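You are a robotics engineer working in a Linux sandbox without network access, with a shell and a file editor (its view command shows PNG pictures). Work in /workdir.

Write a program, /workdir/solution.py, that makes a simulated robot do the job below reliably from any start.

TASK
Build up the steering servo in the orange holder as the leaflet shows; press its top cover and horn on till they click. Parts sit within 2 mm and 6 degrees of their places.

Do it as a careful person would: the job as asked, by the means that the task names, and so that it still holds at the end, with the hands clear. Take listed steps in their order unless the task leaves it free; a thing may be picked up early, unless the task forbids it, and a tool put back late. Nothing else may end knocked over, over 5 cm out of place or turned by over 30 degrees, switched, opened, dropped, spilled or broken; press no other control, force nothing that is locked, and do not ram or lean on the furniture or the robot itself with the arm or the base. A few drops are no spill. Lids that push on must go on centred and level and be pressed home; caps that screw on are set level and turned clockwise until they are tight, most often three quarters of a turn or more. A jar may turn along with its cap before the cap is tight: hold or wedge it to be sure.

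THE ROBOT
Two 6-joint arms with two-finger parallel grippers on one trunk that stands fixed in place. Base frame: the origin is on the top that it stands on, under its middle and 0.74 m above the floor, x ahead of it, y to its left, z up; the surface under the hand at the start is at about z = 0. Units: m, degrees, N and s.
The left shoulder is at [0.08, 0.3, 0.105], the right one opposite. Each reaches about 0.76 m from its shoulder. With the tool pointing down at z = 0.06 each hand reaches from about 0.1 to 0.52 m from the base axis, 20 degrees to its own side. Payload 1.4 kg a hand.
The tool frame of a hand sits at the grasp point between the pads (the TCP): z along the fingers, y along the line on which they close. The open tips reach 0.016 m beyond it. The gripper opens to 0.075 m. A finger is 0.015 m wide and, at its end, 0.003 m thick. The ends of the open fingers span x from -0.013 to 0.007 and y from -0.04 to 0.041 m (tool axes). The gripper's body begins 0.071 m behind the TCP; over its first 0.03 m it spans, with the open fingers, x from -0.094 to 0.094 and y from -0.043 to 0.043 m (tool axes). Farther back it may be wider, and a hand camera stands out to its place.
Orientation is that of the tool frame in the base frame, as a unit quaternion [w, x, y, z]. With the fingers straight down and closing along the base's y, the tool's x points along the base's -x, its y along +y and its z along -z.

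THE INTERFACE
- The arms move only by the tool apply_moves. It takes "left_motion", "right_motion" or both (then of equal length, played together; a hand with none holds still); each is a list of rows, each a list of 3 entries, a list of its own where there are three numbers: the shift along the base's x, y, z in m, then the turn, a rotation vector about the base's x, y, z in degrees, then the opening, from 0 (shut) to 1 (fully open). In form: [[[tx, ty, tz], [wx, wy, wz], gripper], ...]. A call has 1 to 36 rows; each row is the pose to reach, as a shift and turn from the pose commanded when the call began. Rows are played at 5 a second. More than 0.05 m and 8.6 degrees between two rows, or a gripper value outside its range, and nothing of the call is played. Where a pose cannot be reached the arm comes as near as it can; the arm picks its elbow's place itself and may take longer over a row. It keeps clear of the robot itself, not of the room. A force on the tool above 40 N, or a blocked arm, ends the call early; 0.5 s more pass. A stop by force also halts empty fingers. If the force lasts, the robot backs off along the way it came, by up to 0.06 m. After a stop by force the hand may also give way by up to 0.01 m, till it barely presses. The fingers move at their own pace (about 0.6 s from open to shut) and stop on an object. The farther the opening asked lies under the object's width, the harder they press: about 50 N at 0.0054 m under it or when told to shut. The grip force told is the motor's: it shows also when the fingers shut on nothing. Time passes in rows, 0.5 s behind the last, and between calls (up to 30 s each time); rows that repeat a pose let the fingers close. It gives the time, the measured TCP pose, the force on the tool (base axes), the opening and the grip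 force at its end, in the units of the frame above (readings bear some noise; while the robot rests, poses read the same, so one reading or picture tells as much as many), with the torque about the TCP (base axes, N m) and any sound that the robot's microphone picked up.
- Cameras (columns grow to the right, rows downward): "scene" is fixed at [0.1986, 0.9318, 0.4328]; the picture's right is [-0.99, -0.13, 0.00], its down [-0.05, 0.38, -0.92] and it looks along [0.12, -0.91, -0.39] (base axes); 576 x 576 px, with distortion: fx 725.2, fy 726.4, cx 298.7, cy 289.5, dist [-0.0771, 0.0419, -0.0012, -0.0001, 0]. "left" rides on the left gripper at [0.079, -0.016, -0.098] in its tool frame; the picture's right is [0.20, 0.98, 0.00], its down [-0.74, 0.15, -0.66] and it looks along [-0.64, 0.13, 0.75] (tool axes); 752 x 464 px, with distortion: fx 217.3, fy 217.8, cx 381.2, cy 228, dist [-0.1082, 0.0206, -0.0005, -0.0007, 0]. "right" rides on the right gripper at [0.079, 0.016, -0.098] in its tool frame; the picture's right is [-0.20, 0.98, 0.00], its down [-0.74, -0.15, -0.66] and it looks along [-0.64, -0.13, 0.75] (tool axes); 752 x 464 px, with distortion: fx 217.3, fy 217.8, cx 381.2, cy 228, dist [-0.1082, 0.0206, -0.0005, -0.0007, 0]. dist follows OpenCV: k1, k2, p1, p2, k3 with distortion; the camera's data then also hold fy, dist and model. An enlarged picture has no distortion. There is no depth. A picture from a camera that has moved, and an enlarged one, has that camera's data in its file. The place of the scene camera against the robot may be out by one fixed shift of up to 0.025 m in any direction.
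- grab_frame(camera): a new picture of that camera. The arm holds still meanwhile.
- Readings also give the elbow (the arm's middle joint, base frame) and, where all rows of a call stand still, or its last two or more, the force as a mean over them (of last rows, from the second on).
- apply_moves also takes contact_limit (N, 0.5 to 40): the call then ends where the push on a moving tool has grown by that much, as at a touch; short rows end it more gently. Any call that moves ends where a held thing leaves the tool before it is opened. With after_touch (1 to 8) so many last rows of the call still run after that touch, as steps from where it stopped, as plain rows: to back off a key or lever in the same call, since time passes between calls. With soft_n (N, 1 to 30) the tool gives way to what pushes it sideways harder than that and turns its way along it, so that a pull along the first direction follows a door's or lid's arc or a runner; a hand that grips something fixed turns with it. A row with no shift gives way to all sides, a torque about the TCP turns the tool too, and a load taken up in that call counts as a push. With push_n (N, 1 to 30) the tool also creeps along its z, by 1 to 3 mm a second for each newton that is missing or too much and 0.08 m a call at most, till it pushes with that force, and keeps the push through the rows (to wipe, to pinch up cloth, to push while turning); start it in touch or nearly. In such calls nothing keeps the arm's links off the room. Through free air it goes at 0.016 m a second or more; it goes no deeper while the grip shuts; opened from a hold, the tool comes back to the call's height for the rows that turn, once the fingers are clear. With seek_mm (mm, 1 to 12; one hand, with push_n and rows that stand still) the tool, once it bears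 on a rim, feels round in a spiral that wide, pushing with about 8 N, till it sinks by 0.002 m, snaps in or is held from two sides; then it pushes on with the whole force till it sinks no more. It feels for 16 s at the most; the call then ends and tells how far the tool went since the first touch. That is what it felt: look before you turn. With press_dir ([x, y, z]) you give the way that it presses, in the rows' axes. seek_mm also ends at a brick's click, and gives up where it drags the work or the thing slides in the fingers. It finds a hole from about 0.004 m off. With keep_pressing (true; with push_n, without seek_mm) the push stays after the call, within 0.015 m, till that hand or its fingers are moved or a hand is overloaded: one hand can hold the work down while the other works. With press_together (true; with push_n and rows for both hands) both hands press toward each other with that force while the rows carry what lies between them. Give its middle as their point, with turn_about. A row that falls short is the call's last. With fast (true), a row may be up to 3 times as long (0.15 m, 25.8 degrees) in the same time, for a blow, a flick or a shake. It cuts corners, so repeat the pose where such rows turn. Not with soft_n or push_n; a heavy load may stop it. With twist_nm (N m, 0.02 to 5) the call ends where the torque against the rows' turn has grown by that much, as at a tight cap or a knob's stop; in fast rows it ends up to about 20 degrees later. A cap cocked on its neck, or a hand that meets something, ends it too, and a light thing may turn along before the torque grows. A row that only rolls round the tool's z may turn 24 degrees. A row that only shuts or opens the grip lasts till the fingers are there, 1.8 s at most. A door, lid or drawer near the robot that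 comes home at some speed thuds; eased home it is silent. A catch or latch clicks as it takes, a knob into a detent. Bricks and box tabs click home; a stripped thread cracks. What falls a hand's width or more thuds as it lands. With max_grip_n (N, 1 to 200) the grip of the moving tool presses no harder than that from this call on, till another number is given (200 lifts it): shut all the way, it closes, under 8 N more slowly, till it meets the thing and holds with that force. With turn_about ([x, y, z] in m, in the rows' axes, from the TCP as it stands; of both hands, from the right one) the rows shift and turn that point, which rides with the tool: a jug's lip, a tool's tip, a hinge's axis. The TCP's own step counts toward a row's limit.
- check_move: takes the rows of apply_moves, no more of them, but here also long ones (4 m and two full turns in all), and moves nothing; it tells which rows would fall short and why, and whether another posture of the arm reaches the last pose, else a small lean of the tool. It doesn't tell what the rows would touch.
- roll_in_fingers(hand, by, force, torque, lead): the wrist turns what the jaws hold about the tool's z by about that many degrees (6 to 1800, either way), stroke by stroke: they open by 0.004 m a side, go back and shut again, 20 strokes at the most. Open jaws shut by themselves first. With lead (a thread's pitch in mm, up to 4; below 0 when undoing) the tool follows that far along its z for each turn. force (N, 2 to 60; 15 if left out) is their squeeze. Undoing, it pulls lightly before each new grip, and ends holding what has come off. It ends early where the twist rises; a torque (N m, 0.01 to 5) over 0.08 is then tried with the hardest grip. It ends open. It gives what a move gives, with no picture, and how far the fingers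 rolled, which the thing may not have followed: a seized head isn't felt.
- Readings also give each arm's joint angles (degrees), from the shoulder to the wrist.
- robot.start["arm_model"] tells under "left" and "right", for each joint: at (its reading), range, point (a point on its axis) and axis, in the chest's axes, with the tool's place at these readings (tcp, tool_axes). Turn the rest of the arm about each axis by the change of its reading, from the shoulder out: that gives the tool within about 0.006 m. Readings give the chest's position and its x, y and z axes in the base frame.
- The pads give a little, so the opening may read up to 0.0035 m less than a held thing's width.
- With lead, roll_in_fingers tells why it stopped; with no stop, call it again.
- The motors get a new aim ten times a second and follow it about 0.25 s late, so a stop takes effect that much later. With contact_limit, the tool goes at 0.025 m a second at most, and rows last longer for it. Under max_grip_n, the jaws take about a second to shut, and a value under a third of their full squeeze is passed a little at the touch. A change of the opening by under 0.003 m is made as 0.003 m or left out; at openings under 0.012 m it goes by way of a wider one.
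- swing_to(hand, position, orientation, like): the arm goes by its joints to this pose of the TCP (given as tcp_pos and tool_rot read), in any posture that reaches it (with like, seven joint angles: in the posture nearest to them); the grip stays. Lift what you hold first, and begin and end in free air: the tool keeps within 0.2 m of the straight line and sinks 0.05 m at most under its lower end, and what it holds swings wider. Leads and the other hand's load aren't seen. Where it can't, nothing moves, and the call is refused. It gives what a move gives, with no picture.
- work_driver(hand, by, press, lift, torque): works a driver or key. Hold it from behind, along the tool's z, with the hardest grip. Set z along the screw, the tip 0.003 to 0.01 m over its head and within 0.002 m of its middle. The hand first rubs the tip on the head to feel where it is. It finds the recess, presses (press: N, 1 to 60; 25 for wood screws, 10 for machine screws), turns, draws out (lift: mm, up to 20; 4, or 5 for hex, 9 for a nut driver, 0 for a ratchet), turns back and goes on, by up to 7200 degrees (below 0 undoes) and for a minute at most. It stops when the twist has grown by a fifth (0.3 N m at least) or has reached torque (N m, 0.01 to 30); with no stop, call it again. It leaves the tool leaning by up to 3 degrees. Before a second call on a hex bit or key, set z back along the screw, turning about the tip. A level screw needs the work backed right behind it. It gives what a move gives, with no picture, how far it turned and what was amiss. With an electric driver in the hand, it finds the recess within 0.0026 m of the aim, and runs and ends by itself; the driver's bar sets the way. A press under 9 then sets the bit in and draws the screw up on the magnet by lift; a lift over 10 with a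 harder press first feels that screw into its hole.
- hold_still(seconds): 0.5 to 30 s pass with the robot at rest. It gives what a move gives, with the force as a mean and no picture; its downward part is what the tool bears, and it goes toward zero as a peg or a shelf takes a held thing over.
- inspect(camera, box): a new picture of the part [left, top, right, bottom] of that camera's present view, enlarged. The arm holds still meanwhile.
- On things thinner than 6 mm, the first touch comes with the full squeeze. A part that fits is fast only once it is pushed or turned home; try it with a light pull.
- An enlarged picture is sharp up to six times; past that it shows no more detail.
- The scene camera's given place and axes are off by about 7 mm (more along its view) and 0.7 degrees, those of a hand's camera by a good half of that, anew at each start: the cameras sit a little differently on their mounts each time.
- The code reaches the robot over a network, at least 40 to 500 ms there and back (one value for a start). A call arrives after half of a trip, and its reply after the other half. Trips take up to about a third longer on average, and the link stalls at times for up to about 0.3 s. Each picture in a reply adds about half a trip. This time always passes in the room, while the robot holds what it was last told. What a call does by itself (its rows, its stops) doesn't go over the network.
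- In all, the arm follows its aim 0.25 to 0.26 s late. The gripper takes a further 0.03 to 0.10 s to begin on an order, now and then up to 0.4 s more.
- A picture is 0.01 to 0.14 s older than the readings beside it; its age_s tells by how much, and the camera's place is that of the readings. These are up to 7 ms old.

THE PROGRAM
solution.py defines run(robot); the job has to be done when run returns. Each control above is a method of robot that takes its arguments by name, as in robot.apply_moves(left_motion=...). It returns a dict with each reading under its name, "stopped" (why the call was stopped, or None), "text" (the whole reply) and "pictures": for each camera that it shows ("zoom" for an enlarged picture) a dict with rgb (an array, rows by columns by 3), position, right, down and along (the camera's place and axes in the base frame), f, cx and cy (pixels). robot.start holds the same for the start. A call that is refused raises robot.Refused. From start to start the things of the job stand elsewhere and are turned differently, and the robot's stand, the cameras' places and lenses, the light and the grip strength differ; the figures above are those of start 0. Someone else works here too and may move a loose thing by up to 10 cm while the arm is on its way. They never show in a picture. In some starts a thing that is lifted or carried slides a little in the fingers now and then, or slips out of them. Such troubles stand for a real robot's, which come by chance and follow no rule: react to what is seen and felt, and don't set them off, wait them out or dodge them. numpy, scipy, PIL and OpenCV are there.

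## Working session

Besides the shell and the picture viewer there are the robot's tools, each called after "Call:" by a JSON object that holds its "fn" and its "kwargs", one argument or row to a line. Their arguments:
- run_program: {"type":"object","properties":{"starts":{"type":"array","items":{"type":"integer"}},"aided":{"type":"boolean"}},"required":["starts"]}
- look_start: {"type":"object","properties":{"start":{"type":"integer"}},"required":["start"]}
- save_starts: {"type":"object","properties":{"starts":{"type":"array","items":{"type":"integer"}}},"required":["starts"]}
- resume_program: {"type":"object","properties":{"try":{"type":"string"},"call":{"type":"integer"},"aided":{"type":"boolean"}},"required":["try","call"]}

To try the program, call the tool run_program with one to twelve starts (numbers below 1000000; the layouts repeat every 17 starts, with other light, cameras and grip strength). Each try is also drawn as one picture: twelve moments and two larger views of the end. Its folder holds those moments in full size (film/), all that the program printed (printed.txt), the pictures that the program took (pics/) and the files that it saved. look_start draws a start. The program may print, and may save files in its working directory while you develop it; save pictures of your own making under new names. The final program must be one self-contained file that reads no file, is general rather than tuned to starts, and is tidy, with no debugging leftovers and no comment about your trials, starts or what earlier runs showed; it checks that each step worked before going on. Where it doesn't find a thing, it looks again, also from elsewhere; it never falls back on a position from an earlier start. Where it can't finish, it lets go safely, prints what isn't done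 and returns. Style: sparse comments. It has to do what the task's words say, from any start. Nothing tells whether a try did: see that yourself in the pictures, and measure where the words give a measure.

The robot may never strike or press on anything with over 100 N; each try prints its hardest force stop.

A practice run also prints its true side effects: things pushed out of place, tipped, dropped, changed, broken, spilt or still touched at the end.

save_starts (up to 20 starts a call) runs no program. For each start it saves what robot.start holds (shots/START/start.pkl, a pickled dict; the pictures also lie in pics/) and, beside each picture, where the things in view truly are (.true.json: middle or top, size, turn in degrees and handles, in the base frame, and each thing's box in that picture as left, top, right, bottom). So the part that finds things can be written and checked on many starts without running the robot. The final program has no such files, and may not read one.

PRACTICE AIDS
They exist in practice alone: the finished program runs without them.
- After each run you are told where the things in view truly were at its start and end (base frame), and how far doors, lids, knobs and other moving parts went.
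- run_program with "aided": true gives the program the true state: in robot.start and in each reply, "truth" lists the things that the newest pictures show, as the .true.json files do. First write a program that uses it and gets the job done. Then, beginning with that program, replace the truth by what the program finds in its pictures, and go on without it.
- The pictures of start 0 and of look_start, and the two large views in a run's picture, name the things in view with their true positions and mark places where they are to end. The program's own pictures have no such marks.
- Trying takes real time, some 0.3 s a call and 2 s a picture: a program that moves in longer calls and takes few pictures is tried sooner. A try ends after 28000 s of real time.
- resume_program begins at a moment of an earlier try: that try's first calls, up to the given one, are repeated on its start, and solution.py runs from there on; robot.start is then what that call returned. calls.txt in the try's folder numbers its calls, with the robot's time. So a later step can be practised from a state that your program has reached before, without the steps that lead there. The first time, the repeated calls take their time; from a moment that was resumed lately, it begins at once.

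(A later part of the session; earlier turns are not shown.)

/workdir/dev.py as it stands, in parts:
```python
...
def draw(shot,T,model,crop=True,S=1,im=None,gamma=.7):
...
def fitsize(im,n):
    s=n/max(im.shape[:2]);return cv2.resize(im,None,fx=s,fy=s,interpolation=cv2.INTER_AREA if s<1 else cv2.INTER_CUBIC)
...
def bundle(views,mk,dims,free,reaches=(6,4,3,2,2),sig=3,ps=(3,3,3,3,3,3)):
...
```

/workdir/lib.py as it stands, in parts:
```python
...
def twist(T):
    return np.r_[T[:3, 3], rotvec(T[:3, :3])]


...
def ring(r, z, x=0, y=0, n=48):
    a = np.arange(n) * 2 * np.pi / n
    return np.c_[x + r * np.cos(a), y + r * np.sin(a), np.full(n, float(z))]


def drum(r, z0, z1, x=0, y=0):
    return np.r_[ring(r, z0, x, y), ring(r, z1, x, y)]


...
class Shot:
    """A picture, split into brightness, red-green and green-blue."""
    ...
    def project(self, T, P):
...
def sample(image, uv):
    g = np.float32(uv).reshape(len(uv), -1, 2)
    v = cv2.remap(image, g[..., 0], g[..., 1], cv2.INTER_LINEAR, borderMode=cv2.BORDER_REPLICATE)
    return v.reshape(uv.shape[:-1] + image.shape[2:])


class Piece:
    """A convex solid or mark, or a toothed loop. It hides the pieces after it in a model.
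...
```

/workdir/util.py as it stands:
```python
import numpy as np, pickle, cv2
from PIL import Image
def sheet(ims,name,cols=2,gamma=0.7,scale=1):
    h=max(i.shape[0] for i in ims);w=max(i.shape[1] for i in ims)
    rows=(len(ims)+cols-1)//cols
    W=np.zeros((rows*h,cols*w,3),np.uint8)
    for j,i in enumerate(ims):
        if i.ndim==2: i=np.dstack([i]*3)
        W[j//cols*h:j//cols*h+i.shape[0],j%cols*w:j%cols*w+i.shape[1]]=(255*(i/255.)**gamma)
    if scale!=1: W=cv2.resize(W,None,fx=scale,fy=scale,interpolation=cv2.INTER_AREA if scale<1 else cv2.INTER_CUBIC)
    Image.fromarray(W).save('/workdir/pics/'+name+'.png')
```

View /workdir/pics/a.png

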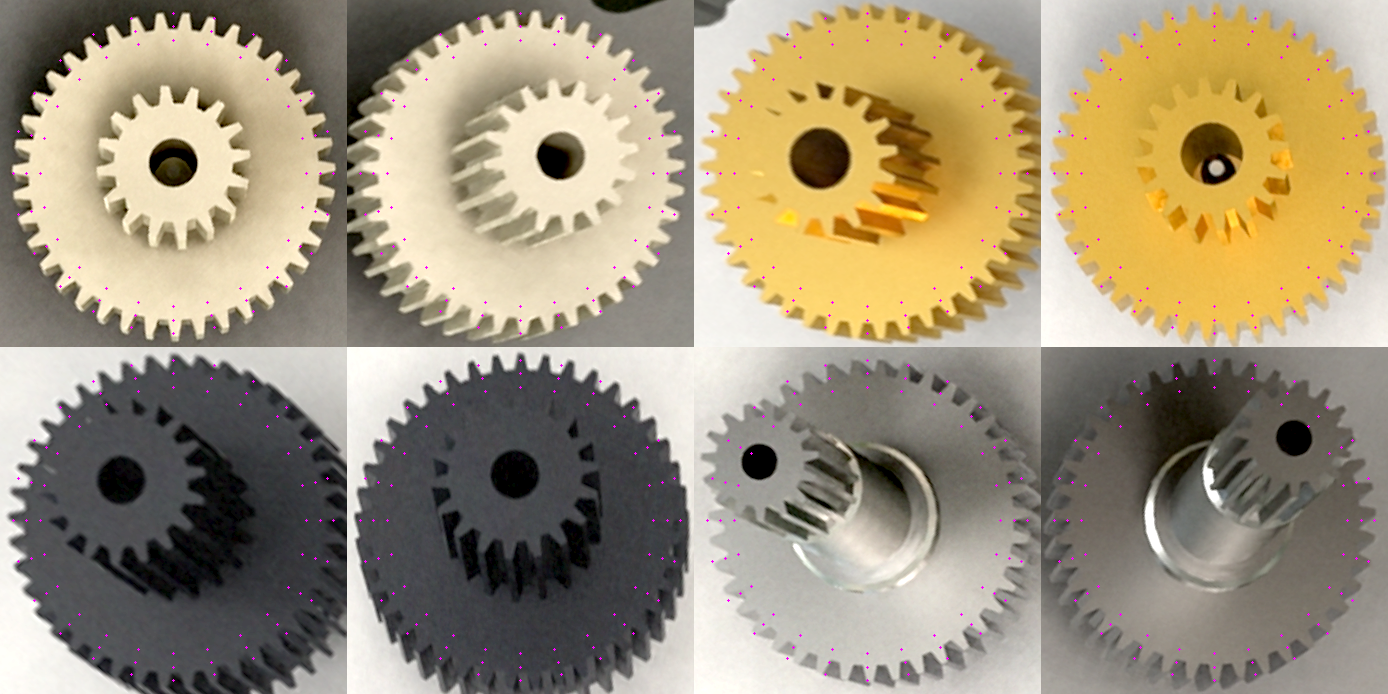

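```bash
cd /workdir && cat > t3.py <<'EOF'
from dev import *
V=pickle.load(open('gearviews.pkl','rb'))
H=[9,9.2,10,27];TH=[3.6,3.7,4,5]
def teeth(n,r0,r1,z,w0=.28,w1=.13,ph=0):
    a=(np.arange(n)[:,None]+np.array([-w0,-w1,w1,w0])).ravel()*2*np.pi/n+np.radians(ph);r=np.tile([r0,r1,r1,r0],n)
    return np.c_[r*np.cos(a),r*np.sin(a),np.full(4*n,float(z))]
for g in range(4):
  for v in range(4):
    p,T=V[g][v];s=Shot(p)
    a=np.arange(1440)*np.pi/720;out=[]
    R=[11.5,11.9,12.1,11.5][g]
    for z,r in((TH[g],np.arange(R-.3,R+.3,.1)),(H[g],np.arange(-.2,.2,.1)+[5.1,5.1,5.4,3.6][g])):
        X=np.stack(np.broadcast_arrays(r[:,None]*np.cos(a),r[:,None]*np.sin(a),z),-1)
        im=sample(s.ch[...,0].copy(),s.project(T,X)).mean(0);F=np.fft.rfft(im*(-1 if g==2 and z<9 else 1));F[:12 if z>8 else 30]=0
        k=np.abs(F).argsort()[-2:][::-1];out.append((k.tolist(),round(-np.angle(F[k[0]])/2/np.pi,2)))
    print(g,v,out)
EOF
python3 t3.py
```

```text
0 0 [([39, 38], np.float32(0.3)), ([16, 15], np.float32(0.29))]
0 1 [([39, 38], np.float32(0.28)), ([16, 15], np.float32(0.27))]
0 2 [([39, 38], np.float32(0.27)), ([16, 14], np.float32(0.29))]
0 3 [([38, 40], np.float32(-0.43)), ([16, 15], np.float32(0.26))]
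1 0 [([40, 41], np.float32(0.36)), ([16, 15], np.float32(0.32))]
1 1 [([41, 40], np.float32(0.29)), ([16, 15], np.float32(0.3))]
1 2 [([40, 44], np.float32(0.39)), ([16, 17], np.float32(0.29))]
1 3 [([40, 39], np.float32(0.45)), ([15, 17], np.float32(0.32))]
2 0 [([40, 39], np.float32(-0.1)), ([18, 17], np.float32(0.3))]
2 1 [([40, 41], np.float32(-0.2)), ([18, 17], np.float32(0.3))]
2 2 [([40, 41], np.float32(-0.01)), ([18, 17], np.float32(0.3))]
2 3 [([39, 41], np.float32(-0.4)), ([17, 18], np.float32(0.46))]
3 0 [([39, 38], np.float32(0.32)), ([14, 16], np.float32(0.36))]
3 1 [([39, 40], np.float32(0.27)), ([15, 14], np.float32(0.28))]
3 2 [([38, 40], np.float32(-0.39)), ([14, 16], np.float32(-0.32))]
3 3 [([39, 38], np.float32(0.28)), ([15, 14], np.float32(0.27))]
```

```bash
cd /workdir && cat > t3.py <<'EOF'
from dev import *
V=pickle.load(open('gearviews.pkl','rb'))
H=[9,9.2,10,27];TH=[3.6,3.7,4,5];HR=[1.8,2.25,1.8,1.15]
def teeth(n,r0,r1,z,w0=.28,w1=.13,ph=.29):
    a=(np.arange(n)[:,None]+ph+np.array([-w0,-w1,w1,w0])).ravel()*2*np.pi/n;r=np.tile([r0,r1,r1,r0],n)
    return np.c_[r*np.cos(a),r*np.sin(a),np.full(4*n,float(z))]
ims=[]
for g,n,m in((0,39,16),(1,40,16),(1,41,16),(2,40,18),(2,41,18),(3,39,15),(3,39,14)):
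    def mk(d):
        return [Piece(ring(d['hr'],H[g]),(-1,0,0),'hole',hides=False),
          Piece(teeth(m,d['p0'],d['p1'],H[g],d['w0'],d['w1']),(1,0,0),'pin',True,False,True),
          Piece(drum(d['p1'],d['t'],H[g])),
          Piece(teeth(n,d['r0'],d['r1'],d['t'],d['w0'],d['w1']),(1,0,0),'disc',True,False,True)]
    R=[11.5,11.9,12.1,11.5][g];P=[5.1,5.1,5.4,3.6][g]
    D=dict(hr=HR[g],p0=P-.5,p1=P+.5,r0=R-.55,r1=R+.55,t=TH[g],w0=.3,w1=.14)
    views=[(Shot(p),T) for p,T in V[g]]
    print(g,n,m)
    D,Ts=bundle(views,mk,D,list(D),reaches=(4,3,2,2,2),sig=.5,ps=(.4,.4,.3,.2,.2,.3))
    print([twist(inv(a[1])@b).round(1).tolist() for a,b in zip(views,Ts)])
    ims+=[fitsize(draw(views[v][0],Ts[v],mk(D),S=2),340) for v in(3,)]
sheet(ims,'a',4,1)
EOF
python3 t3.py
```

```text
0 39 16
hr=1.72(0.01) p0=4.33(0.01) p1=5.61(0.01) r0=10.89(0.01) r1=12.10(0.01) t=4.01(0.02) w0=0.36(0.06) w1=0.10(0.05)
disc:0.98/0.08 hole:1.00/0.10 pin:0.94/0.11
[[0.0, -0.1, 0.0, 0.1, -0.1, -0.0], [0.1, -0.0, 0.2, 0.0, -0.2, 0.0], [-0.1, 0.0, 0.0, 0.2, -0.0, -0.1], [0.0, 0.4, -0.3, -0.2, -0.0, -0.1]]
1 40 16
hr=2.17(0.01) p0=4.33(0.02) p1=5.60(0.02) r0=11.37(0.02) r1=12.49(0.02) t=3.62(0.02) w0=0.25(0.10) w1=0.18(0.08)
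disc:0.59/0.74 hole:0.99/0.18 pin:0.78/0.31
[[0.0, 0.2, -0.0, -0.0, 0.0, 0.1], [0.0, -0.0, -0.1, -0.1, -0.2, -0.2], [0.3, 0.1, 0.1, -0.0, -0.1, 0.2], [0.2, 0.2, -0.0, -0.0, -0.4, 0.6]]
1 41 16
hr=2.17(0.01) p0=4.33(0.02) p1=5.59(0.02) r0=11.38(0.02) r1=12.55(0.02) t=3.90(0.02) w0=0.32(0.08) w1=0.13(0.07)
disc:0.84/0.21 hole:1.00/0.19 pin:0.80/0.24
[[0.1, 0.2, 0.0, 0.0, -0.2, 0.0], [0.2, 0.1, 0.2, -0.1, 0.1, 0.0], [0.2, 0.1, -0.0, -0.0, -0.1, -0.0], [-0.1, 0.4, -0.3, -0.2, -0.0, -0.0]]
2 40 18
hr=1.67(0.02) p0=4.88(0.02) p1=6.10(0.02) r0=11.44(0.02) r1=12.49(0.02) t=3.68(0.02) w0=0.29(0.13) w1=0.17(0.11)
disc:0.59/0.82 hole:1.00/0.14 pin:0.83/0.26
[[0.0, 0.0, 0.0, 0.0, -0.1, 0.3], [-0.1, 0.0, -0.1, -0.0, 0.1, 0.0], [0.1, -0.1, 0.2, 0.1, -0.1, -0.1], [-0.0, 0.2, -0.1, 0.0, -0.4, 0.4]]
2 41 18
hr=1.68(0.02) p0=4.92(0.06) p1=6.11(0.06) r0=11.42(0.03) r1=12.52(0.03) t=3.88(0.02) w0=0.08(0.21) w1=0.33(0.20)
disc:0.85/0.32 hole:1.00/0.11 pin:0.81/0.29
[[0.1, -0.0, 0.1, -0.1, -0.2, -0.0], [0.1, 0.0, 0.0, 0.0, -0.2, 0.1], [0.1, -0.1, 0.2, 0.2, -0.0, -0.1], [-0.2, 0.4, -0.2, -0.2, -0.0, -0.0]]
3 39 15
hr=1.08(0.01) p0=2.94(0.02) p1=3.85(0.02) r0=10.89(0.02) r1=12.08(0.02) t=4.92(0.05) w0=0.27(0.08) w1=0.17(0.07)
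disc:0.90/0.15 hole:1.00/0.28 pin:0.89/0.18
[[0.1, 0.1, -0.1, 0.1, -0.2, -0.0], [0.3, 0.1, 0.3, -0.0, -0.2, 0.0], [0.1, 0.2, -0.2, 0.3, -0.1, -0.1], [-0.1, 0.2, -0.2, -0.0, 0.0, -0.0]]
3 39 14
hr=1.09(0.01) p0=2.97(0.05) p1=3.83(0.05) r0=10.90(0.03) r1=12.09(0.02) t=4.92(0.05) w0=0.13(0.21) w1=0.30(0.20)
disc:0.89/0.17 hole:1.00/0.26 pin:0.52/0.90
[[0.1, 0.0, -0.0, 0.1, -0.2, -0.0], [0.2, 0.0, 0.2, -0.1, -0.1, 0.0], [0.0, 0.1, -0.0, 0.2, -0.1, -0.1], [-0.1, 0.2, -0.1, -0.0, 0.1, -0.0]]
```

```bash
cd /workdir && cat > t2.py <<'EOF'
from dev import *
def paints(rgb):
    im=cv2.GaussianBlur(rgb.astype(np.float32),(0,0),.8)+1
    r,g,b=cv2.split(im)
    green=(g>1.12*r)&(g>b)&(g>25)
    mat=np.median(im[green],0)
    h,s,v=cv2.split(cv2.cvtColor(im*np.float32(np.array([66,86,72])/mat/86),cv2.COLOR_RGB2HSV))
    return mat,h,s,v
ims=[]
for st in (0,2,5,6,7,8):
    L=pickle.load(open(f'runs/009_start{st}/survey.pkl','rb'))
    for l in L[2:3]:
        mat,h,s,v=paints(l['pic']['rgb']);print(st,mat)
        o=np.zeros(h.shape+(3,),np.uint8)+60
        o[(h>95)&(h<175)&(s>.12)]=(0,90,0)
        o[(s<.2)&(v>1.15)]=(220,220,220)
        o[(v<.7)&~((h>95)&(h<175)&(s>.14))]=0
        o[(h>14)&(h<34)&(s>.55)]=(255,130,0)
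        o[(h>34)&(h<60)&(s>.5)]=(255,255,0)
        o[((h<14)|(h>340))&(s>.45)]=(255,0,0)
        o[(h>195)&(h<245)&(s>.5)]=(0,60,255)
        o[(h>110)&(h<165)&(s>.42)]=(0,255,0)
        ims.append(o[:330])
sheet(ims,'a',2,1,.9)
EOF
python3 t2.py
```

```text
0 [76.76 93.02 75.44]
2 [66.45 87.41 75.71]
5 [70.71 90.98 74.88]
6 [74.56 93.81 78.35]
7 [58.83 78.   68.11]
8 [73.21 93.61 80.25]
```

View /workdir/pics/a.png

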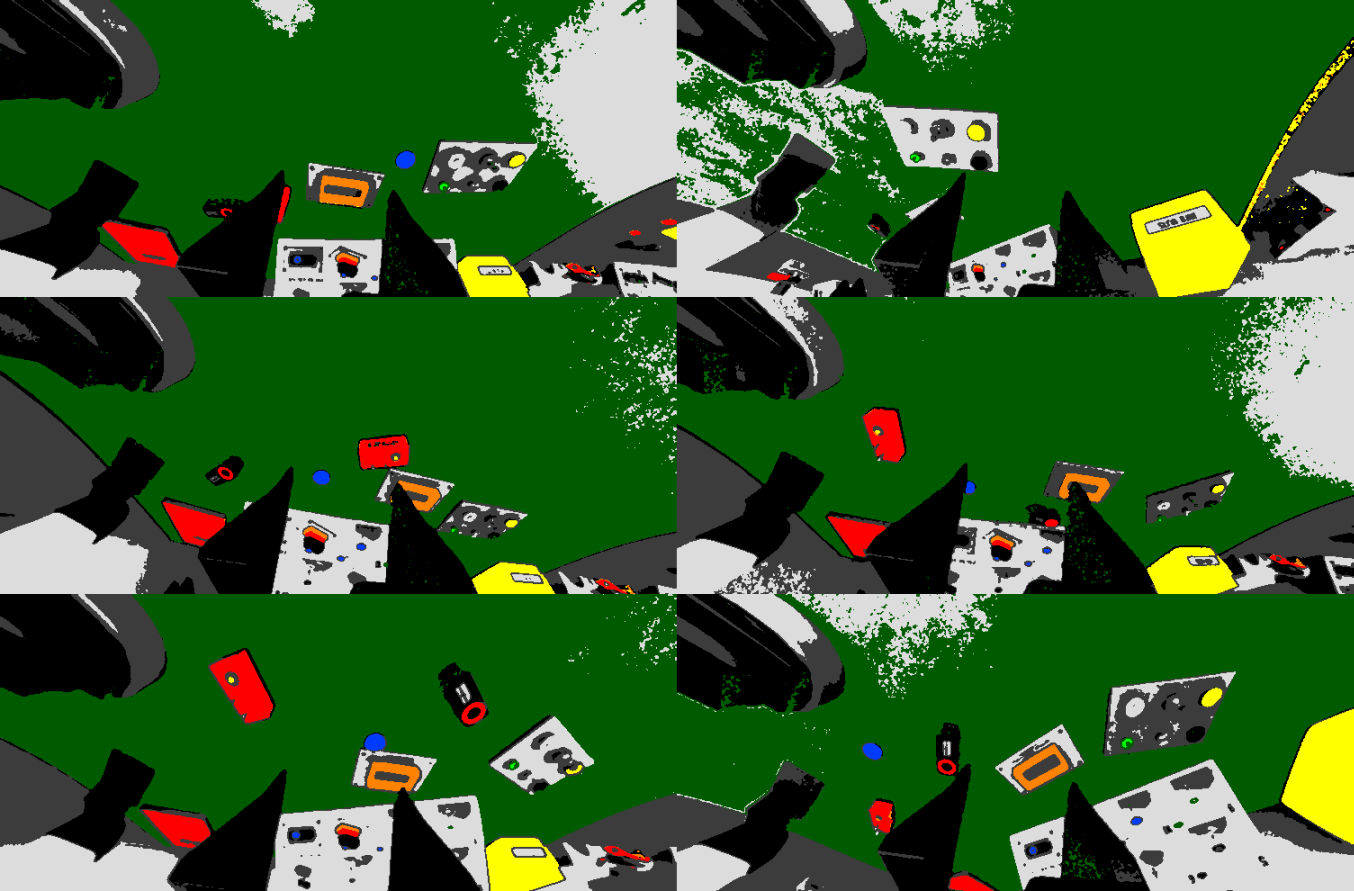

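```bash
cd /workdir && cat b1.py b2.py b4.py | cut -c1-420
```

```text
from dev import *
L=pickle.load(open('runs/005_start0/exp2.pkl','rb'))
def mk(d):
    m=[Piece(box(d['fa'],d['fb'],d['pz'],d['fz']),(0,1.5,1.5),name='frame',hides=False),
       Piece(rect(d['fa'],d['fb'],d['fz']),(1,0,0),either=True,name='ftop',weight=.5,hides=False),Piece(box(d['fa'],d['fb'],d['pz'],d['fz']))]
    m+=[Piece(np.r_[ring(d['sr'],d['pz'],sx*d['sx'],sy*d['sy']),ring(d['sr2'],d['pz']+d['sh'],sx*d['sx'],sy*d['sy'])],(-1,0,0),name='screw') for sx in(-1,1) for sy in(-1,1)]
    m+=[Piece(box(d['pa'],d['pb'],0,d['pz'],.8,.8),(.3,3,-1.5),name='plate')]
    return m
D=dict(fa=38.7,fb=21.7,fz=23,pz=5,pa=62.5,pb=39.5,sx=55,sy=33.3,sr=3.2,sr2=2,sh=2)
V=[];ims=[]
for i in range(9,20,2):
    s=Shot(L[i][2]);Tt=tool(L[i][1]);s.hidden=[hull(s,inv(s.told)@Tt,finger(k,75))[1] for k in(-1,1)]
    Ts=[inv(s.told)@flat(325,110,z,y) for y in range(-140,-110,4) for z in(-10,0,10)]
    sc,T=slide(s,Ts,mk(D),80);T,q,_=fit(s,T,mk(D),[20,20,20,5,5,10],(20,14,10,7,5,3));print(sc,q)
    V.append((s,T))
D,Ts=bundle(V,mk,D,['fb','fz','pz','pa','pb','sx','sy','sr','sh'])
for (s,_),T,i in zip(V,Ts,range(9,20,2)):
    W=s.told@T;print(W[:3,3],rotvec(W[:3,:3]@rot([0,0,126])),L[i][1]['left_joint angles'])
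sheet([fitsize(draw(s,T,mk(D),S=2),500) for (s,_),T in zip(V,Ts)],'a',3,1)
from dev import *
L=pickle.load(open('runs/005_start0/exp2.pkl','rb'))
ERR=frame(rot([-3,-2,0]))
def get(idx,mk,D,X,yaws,reach=110,zs=(-8,0,8)):
    V=[]
    for i in idx:
        s=Shot(L[i][2]);Tt=tool(L[i][1]);s.hidden=[hull(s,inv(s.told)@Tt,finger(k,75)+[-1,-3,0])[1] for k in(-1,1)]
        Ts=[inv(s.told)@flat(X[0]-8,X[1]-12,z+8,0)@ERR@flat(0,0,0,y) for y in yaws for z in zs]
        sc,T=slide(s,Ts,mk(D),reach);T,q,_=fit(s,T,mk(D),[20,20,20,1,1,10],(16,10,7,5,3));print(i,round(sc,2),round(q,2),end='; ')
        V.append((s,T))
    print();return V
def case(d):
    z=d['z']
    m=[Piece(np.r_[drum(d['r1'],z,z+d['h1']-1.5,d['x1']),ring(d['r1']*.5,z+d['h1'],d['x1'])],(0,-2,0),name='pin1'),
       Piece(np.r_[drum(d['r2'],z+5,z+d['h2']-1.5,d['x2']),ring(d['r2']*.5,z+d['h2'],d['x2'])],(0,-2,0),name='pin2'),
       Piece(drum(3.6,z,z+5,d['xd'])),
       Piece(ring(d['rd'],z,d['xd']),(0,-2,0),name='disc')]
    m+=[Piece(drum(2,z,z+4,sx*28.5,sy*11)) for sx in(-1,1) for sy in(-1,1)]
    m+=[Piece(box(d['a'],d['b'],d['zb'],z,d['r'],.7),(0,2,0),name='red'),Piece(box(d['a'],d['b'],0,d['zb'],d['r'],.7),(-.5,0,-1),name='base')]
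    return m
D=dict(a=33,b=16,z=38,zb=10,r=1.5,xd=-15.5,rd=7,x1=-.5,r1=1.5,h1=21,x2=16.5,r2=2,h2=21)
V=get(range(20,24),case,D,(268,-6),range(115,135,3))
D,Ts=bundle(V,case,D,[k for k in D if k!='a'])
ims=[fitsize(draw(s,T,case(D),S=2),400) for (s,_),T in zip(V,Ts)]
def cover(d):
    z=d['z']
    return [Piece(ring(d['rh'],z,d['x']),(-1,0,0),name='hole',hides=False),Piece(ring(d['ri'],z,d['x']),(0,-2,0),name='ri',hides=False),Piece(ring(d['ro'],z,d['x']),(0,2,0),name='ro',hides=False),
      *[Piece(box(d['ta'],d['tb'],d['t0'],d['t1'],.7,.5,x=sx*(42-d['ta']))) for sx in(-1,1)],
      Piece(box(d['a'],d['b'],0,z,d['r'],d['bev']),(-.3,4,-3),name='body')]
D=dict(a=33,b=16,z=29,r=3,bev=1.5,x=16.5,rh=4.7,ri=9,ro=13,ta=4.5,tb=12,t0=4,t1=7)
V=get(range(24,28),cover,D,(221,-107),range(48,66,3))
D,Ts=bundle(V,cover,D,['b','z','r','bev','x','rh','ri','ro'])
ims+=[fitsize(draw(s,T,cover(D),S=2),400) for (s,_),T in zip(V,Ts)]
def horn(d):
    return [Piece(ring(d['rh'],11),(-1,0,0),name='hole',hides=False),*[Piece(ring(d['rs'],11,d['rp']*np.cos(a),d['rp']*np.sin(a)),(-1,0,0),name='holes',hides=False) for a in np.arange(8)*np.pi/4],
       Piece(drum(d['r'],d['z0'],11),(0,-1,-1.5),name='disc')]
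D=dict(r=14,z0=6.5,rh=3.8,rs=1.3,rp=10.5)
V=get(range(28,32),horn,D,(324,209),range(-91,-46,4),170)
D,Ts=bundle(V,horn,D,['z0','rh','rs','rp'])
for (s,_),T in zip(V,Ts): print(rotvec((s.told@T)[:3,:3]))
ims+=[fitsize(draw(s,T,horn(D),S=2),400) for (s,_),T in zip(V,Ts)]
sheet(ims,'a',4,1)
exec(open('b3.py').read().split("def gear(")[0].replace("['a','b','z','z0']","['z','z0','x','y']").replace("Piece(drum(11,20,24,x,-y),(1,0,0),name='white',teeth=1.8),Piece(drum(11.3,20,24,-x,-y),(0,1,1.5),name='brass',teeth=1.8),","Piece(drum(11,20,24,x,-y)),Piece(drum(11.3,20,24,-x,-y),(0,1,1.5),name='brass',teeth=1.8),"))
pickle.dump(Ts,open('blockT.pkl','wb'))
ims=[]
for k,xy,h,t,vs in ((0,(52,-26),9,3.8,(0,1)),(1,(-52,-26),9.2,3.8,(2,1)),(2,(-52,26),10,4,(0,1)),(3,(0,-26),27,5,(2,1))):
  for v in vs:
    s=shot((34,42,50,58)[v]+k);T=Ts[v]@flat(*xy,20)
    for z,r0 in ((t,10.6),(h,4.6 if k<3 else 3.4)):
        best=(0,)
        a=np.arange(512)*2*np.pi/512
        for dx in np.arange(-2.5,2.6,.125):
          for dy in np.arange(-2.5,2.6,.125):
            P=np.stack([np.c_[dx+r*np.cos(a),dy+r*np.sin(a),a*0+z] for r in (r0-.3,r0,r0+.3)]);uv=s.project(T,P).astype(np.float32)
            F=np.abs(np.fft.rfft(cv2.remap(s.ch[...,0],uv[...,0],uv[...,1],cv2.INTER_LINEAR).mean(0)));lo=28 if r0>6 else 10;n=lo+F[lo:60].argmax()
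            if F[n]>best[0]:best=(F[n],n,dx,dy)
        _,n,dx,dy=best;rs=np.arange(r0-2,r0+2,.05)
        P=np.stack([np.c_[dx+r*np.cos(a),dy+r*np.sin(a),a*0+z] for r in rs]);uv=s.project(T,P).astype(np.float32)
        U=cv2.remap(s.ch[...,0],uv[...,0],uv[...,1],cv2.INTER_LINEAR);F=np.abs(np.fft.rfft(U,axis=1))[:,n];g=np.gradient(F)
        print(k,v,z,'n',n,dx,dy,'root %.2f tip %.2f'%(rs[g.argmax()],rs[g.argmin()]))
        if v==vs[0]: ims.append(cv2.resize(cv2.remap(s.rgb,uv[...,0],uv[...,1],cv2.INTER_CUBIC),(1400 if r0>6 else 700,80)))
sheet(ims,'a',1)
```

```bash
cd /workdir && cat > t2.py <<'EOF'
from dev import *
L=pickle.load(open('runs/005_start0/exp2.pkl','rb'))
g=lambda n:[p['rgb'] for m,r,p in L if m==n]
sheet([g('holderz')[0],g('holderz')[2],g('case')[1],g('case')[3],g('cover')[1],g('cover')[3]],'a',2,.6,.8)
EOF
python3 t2.py
```

```text
(no output)
```

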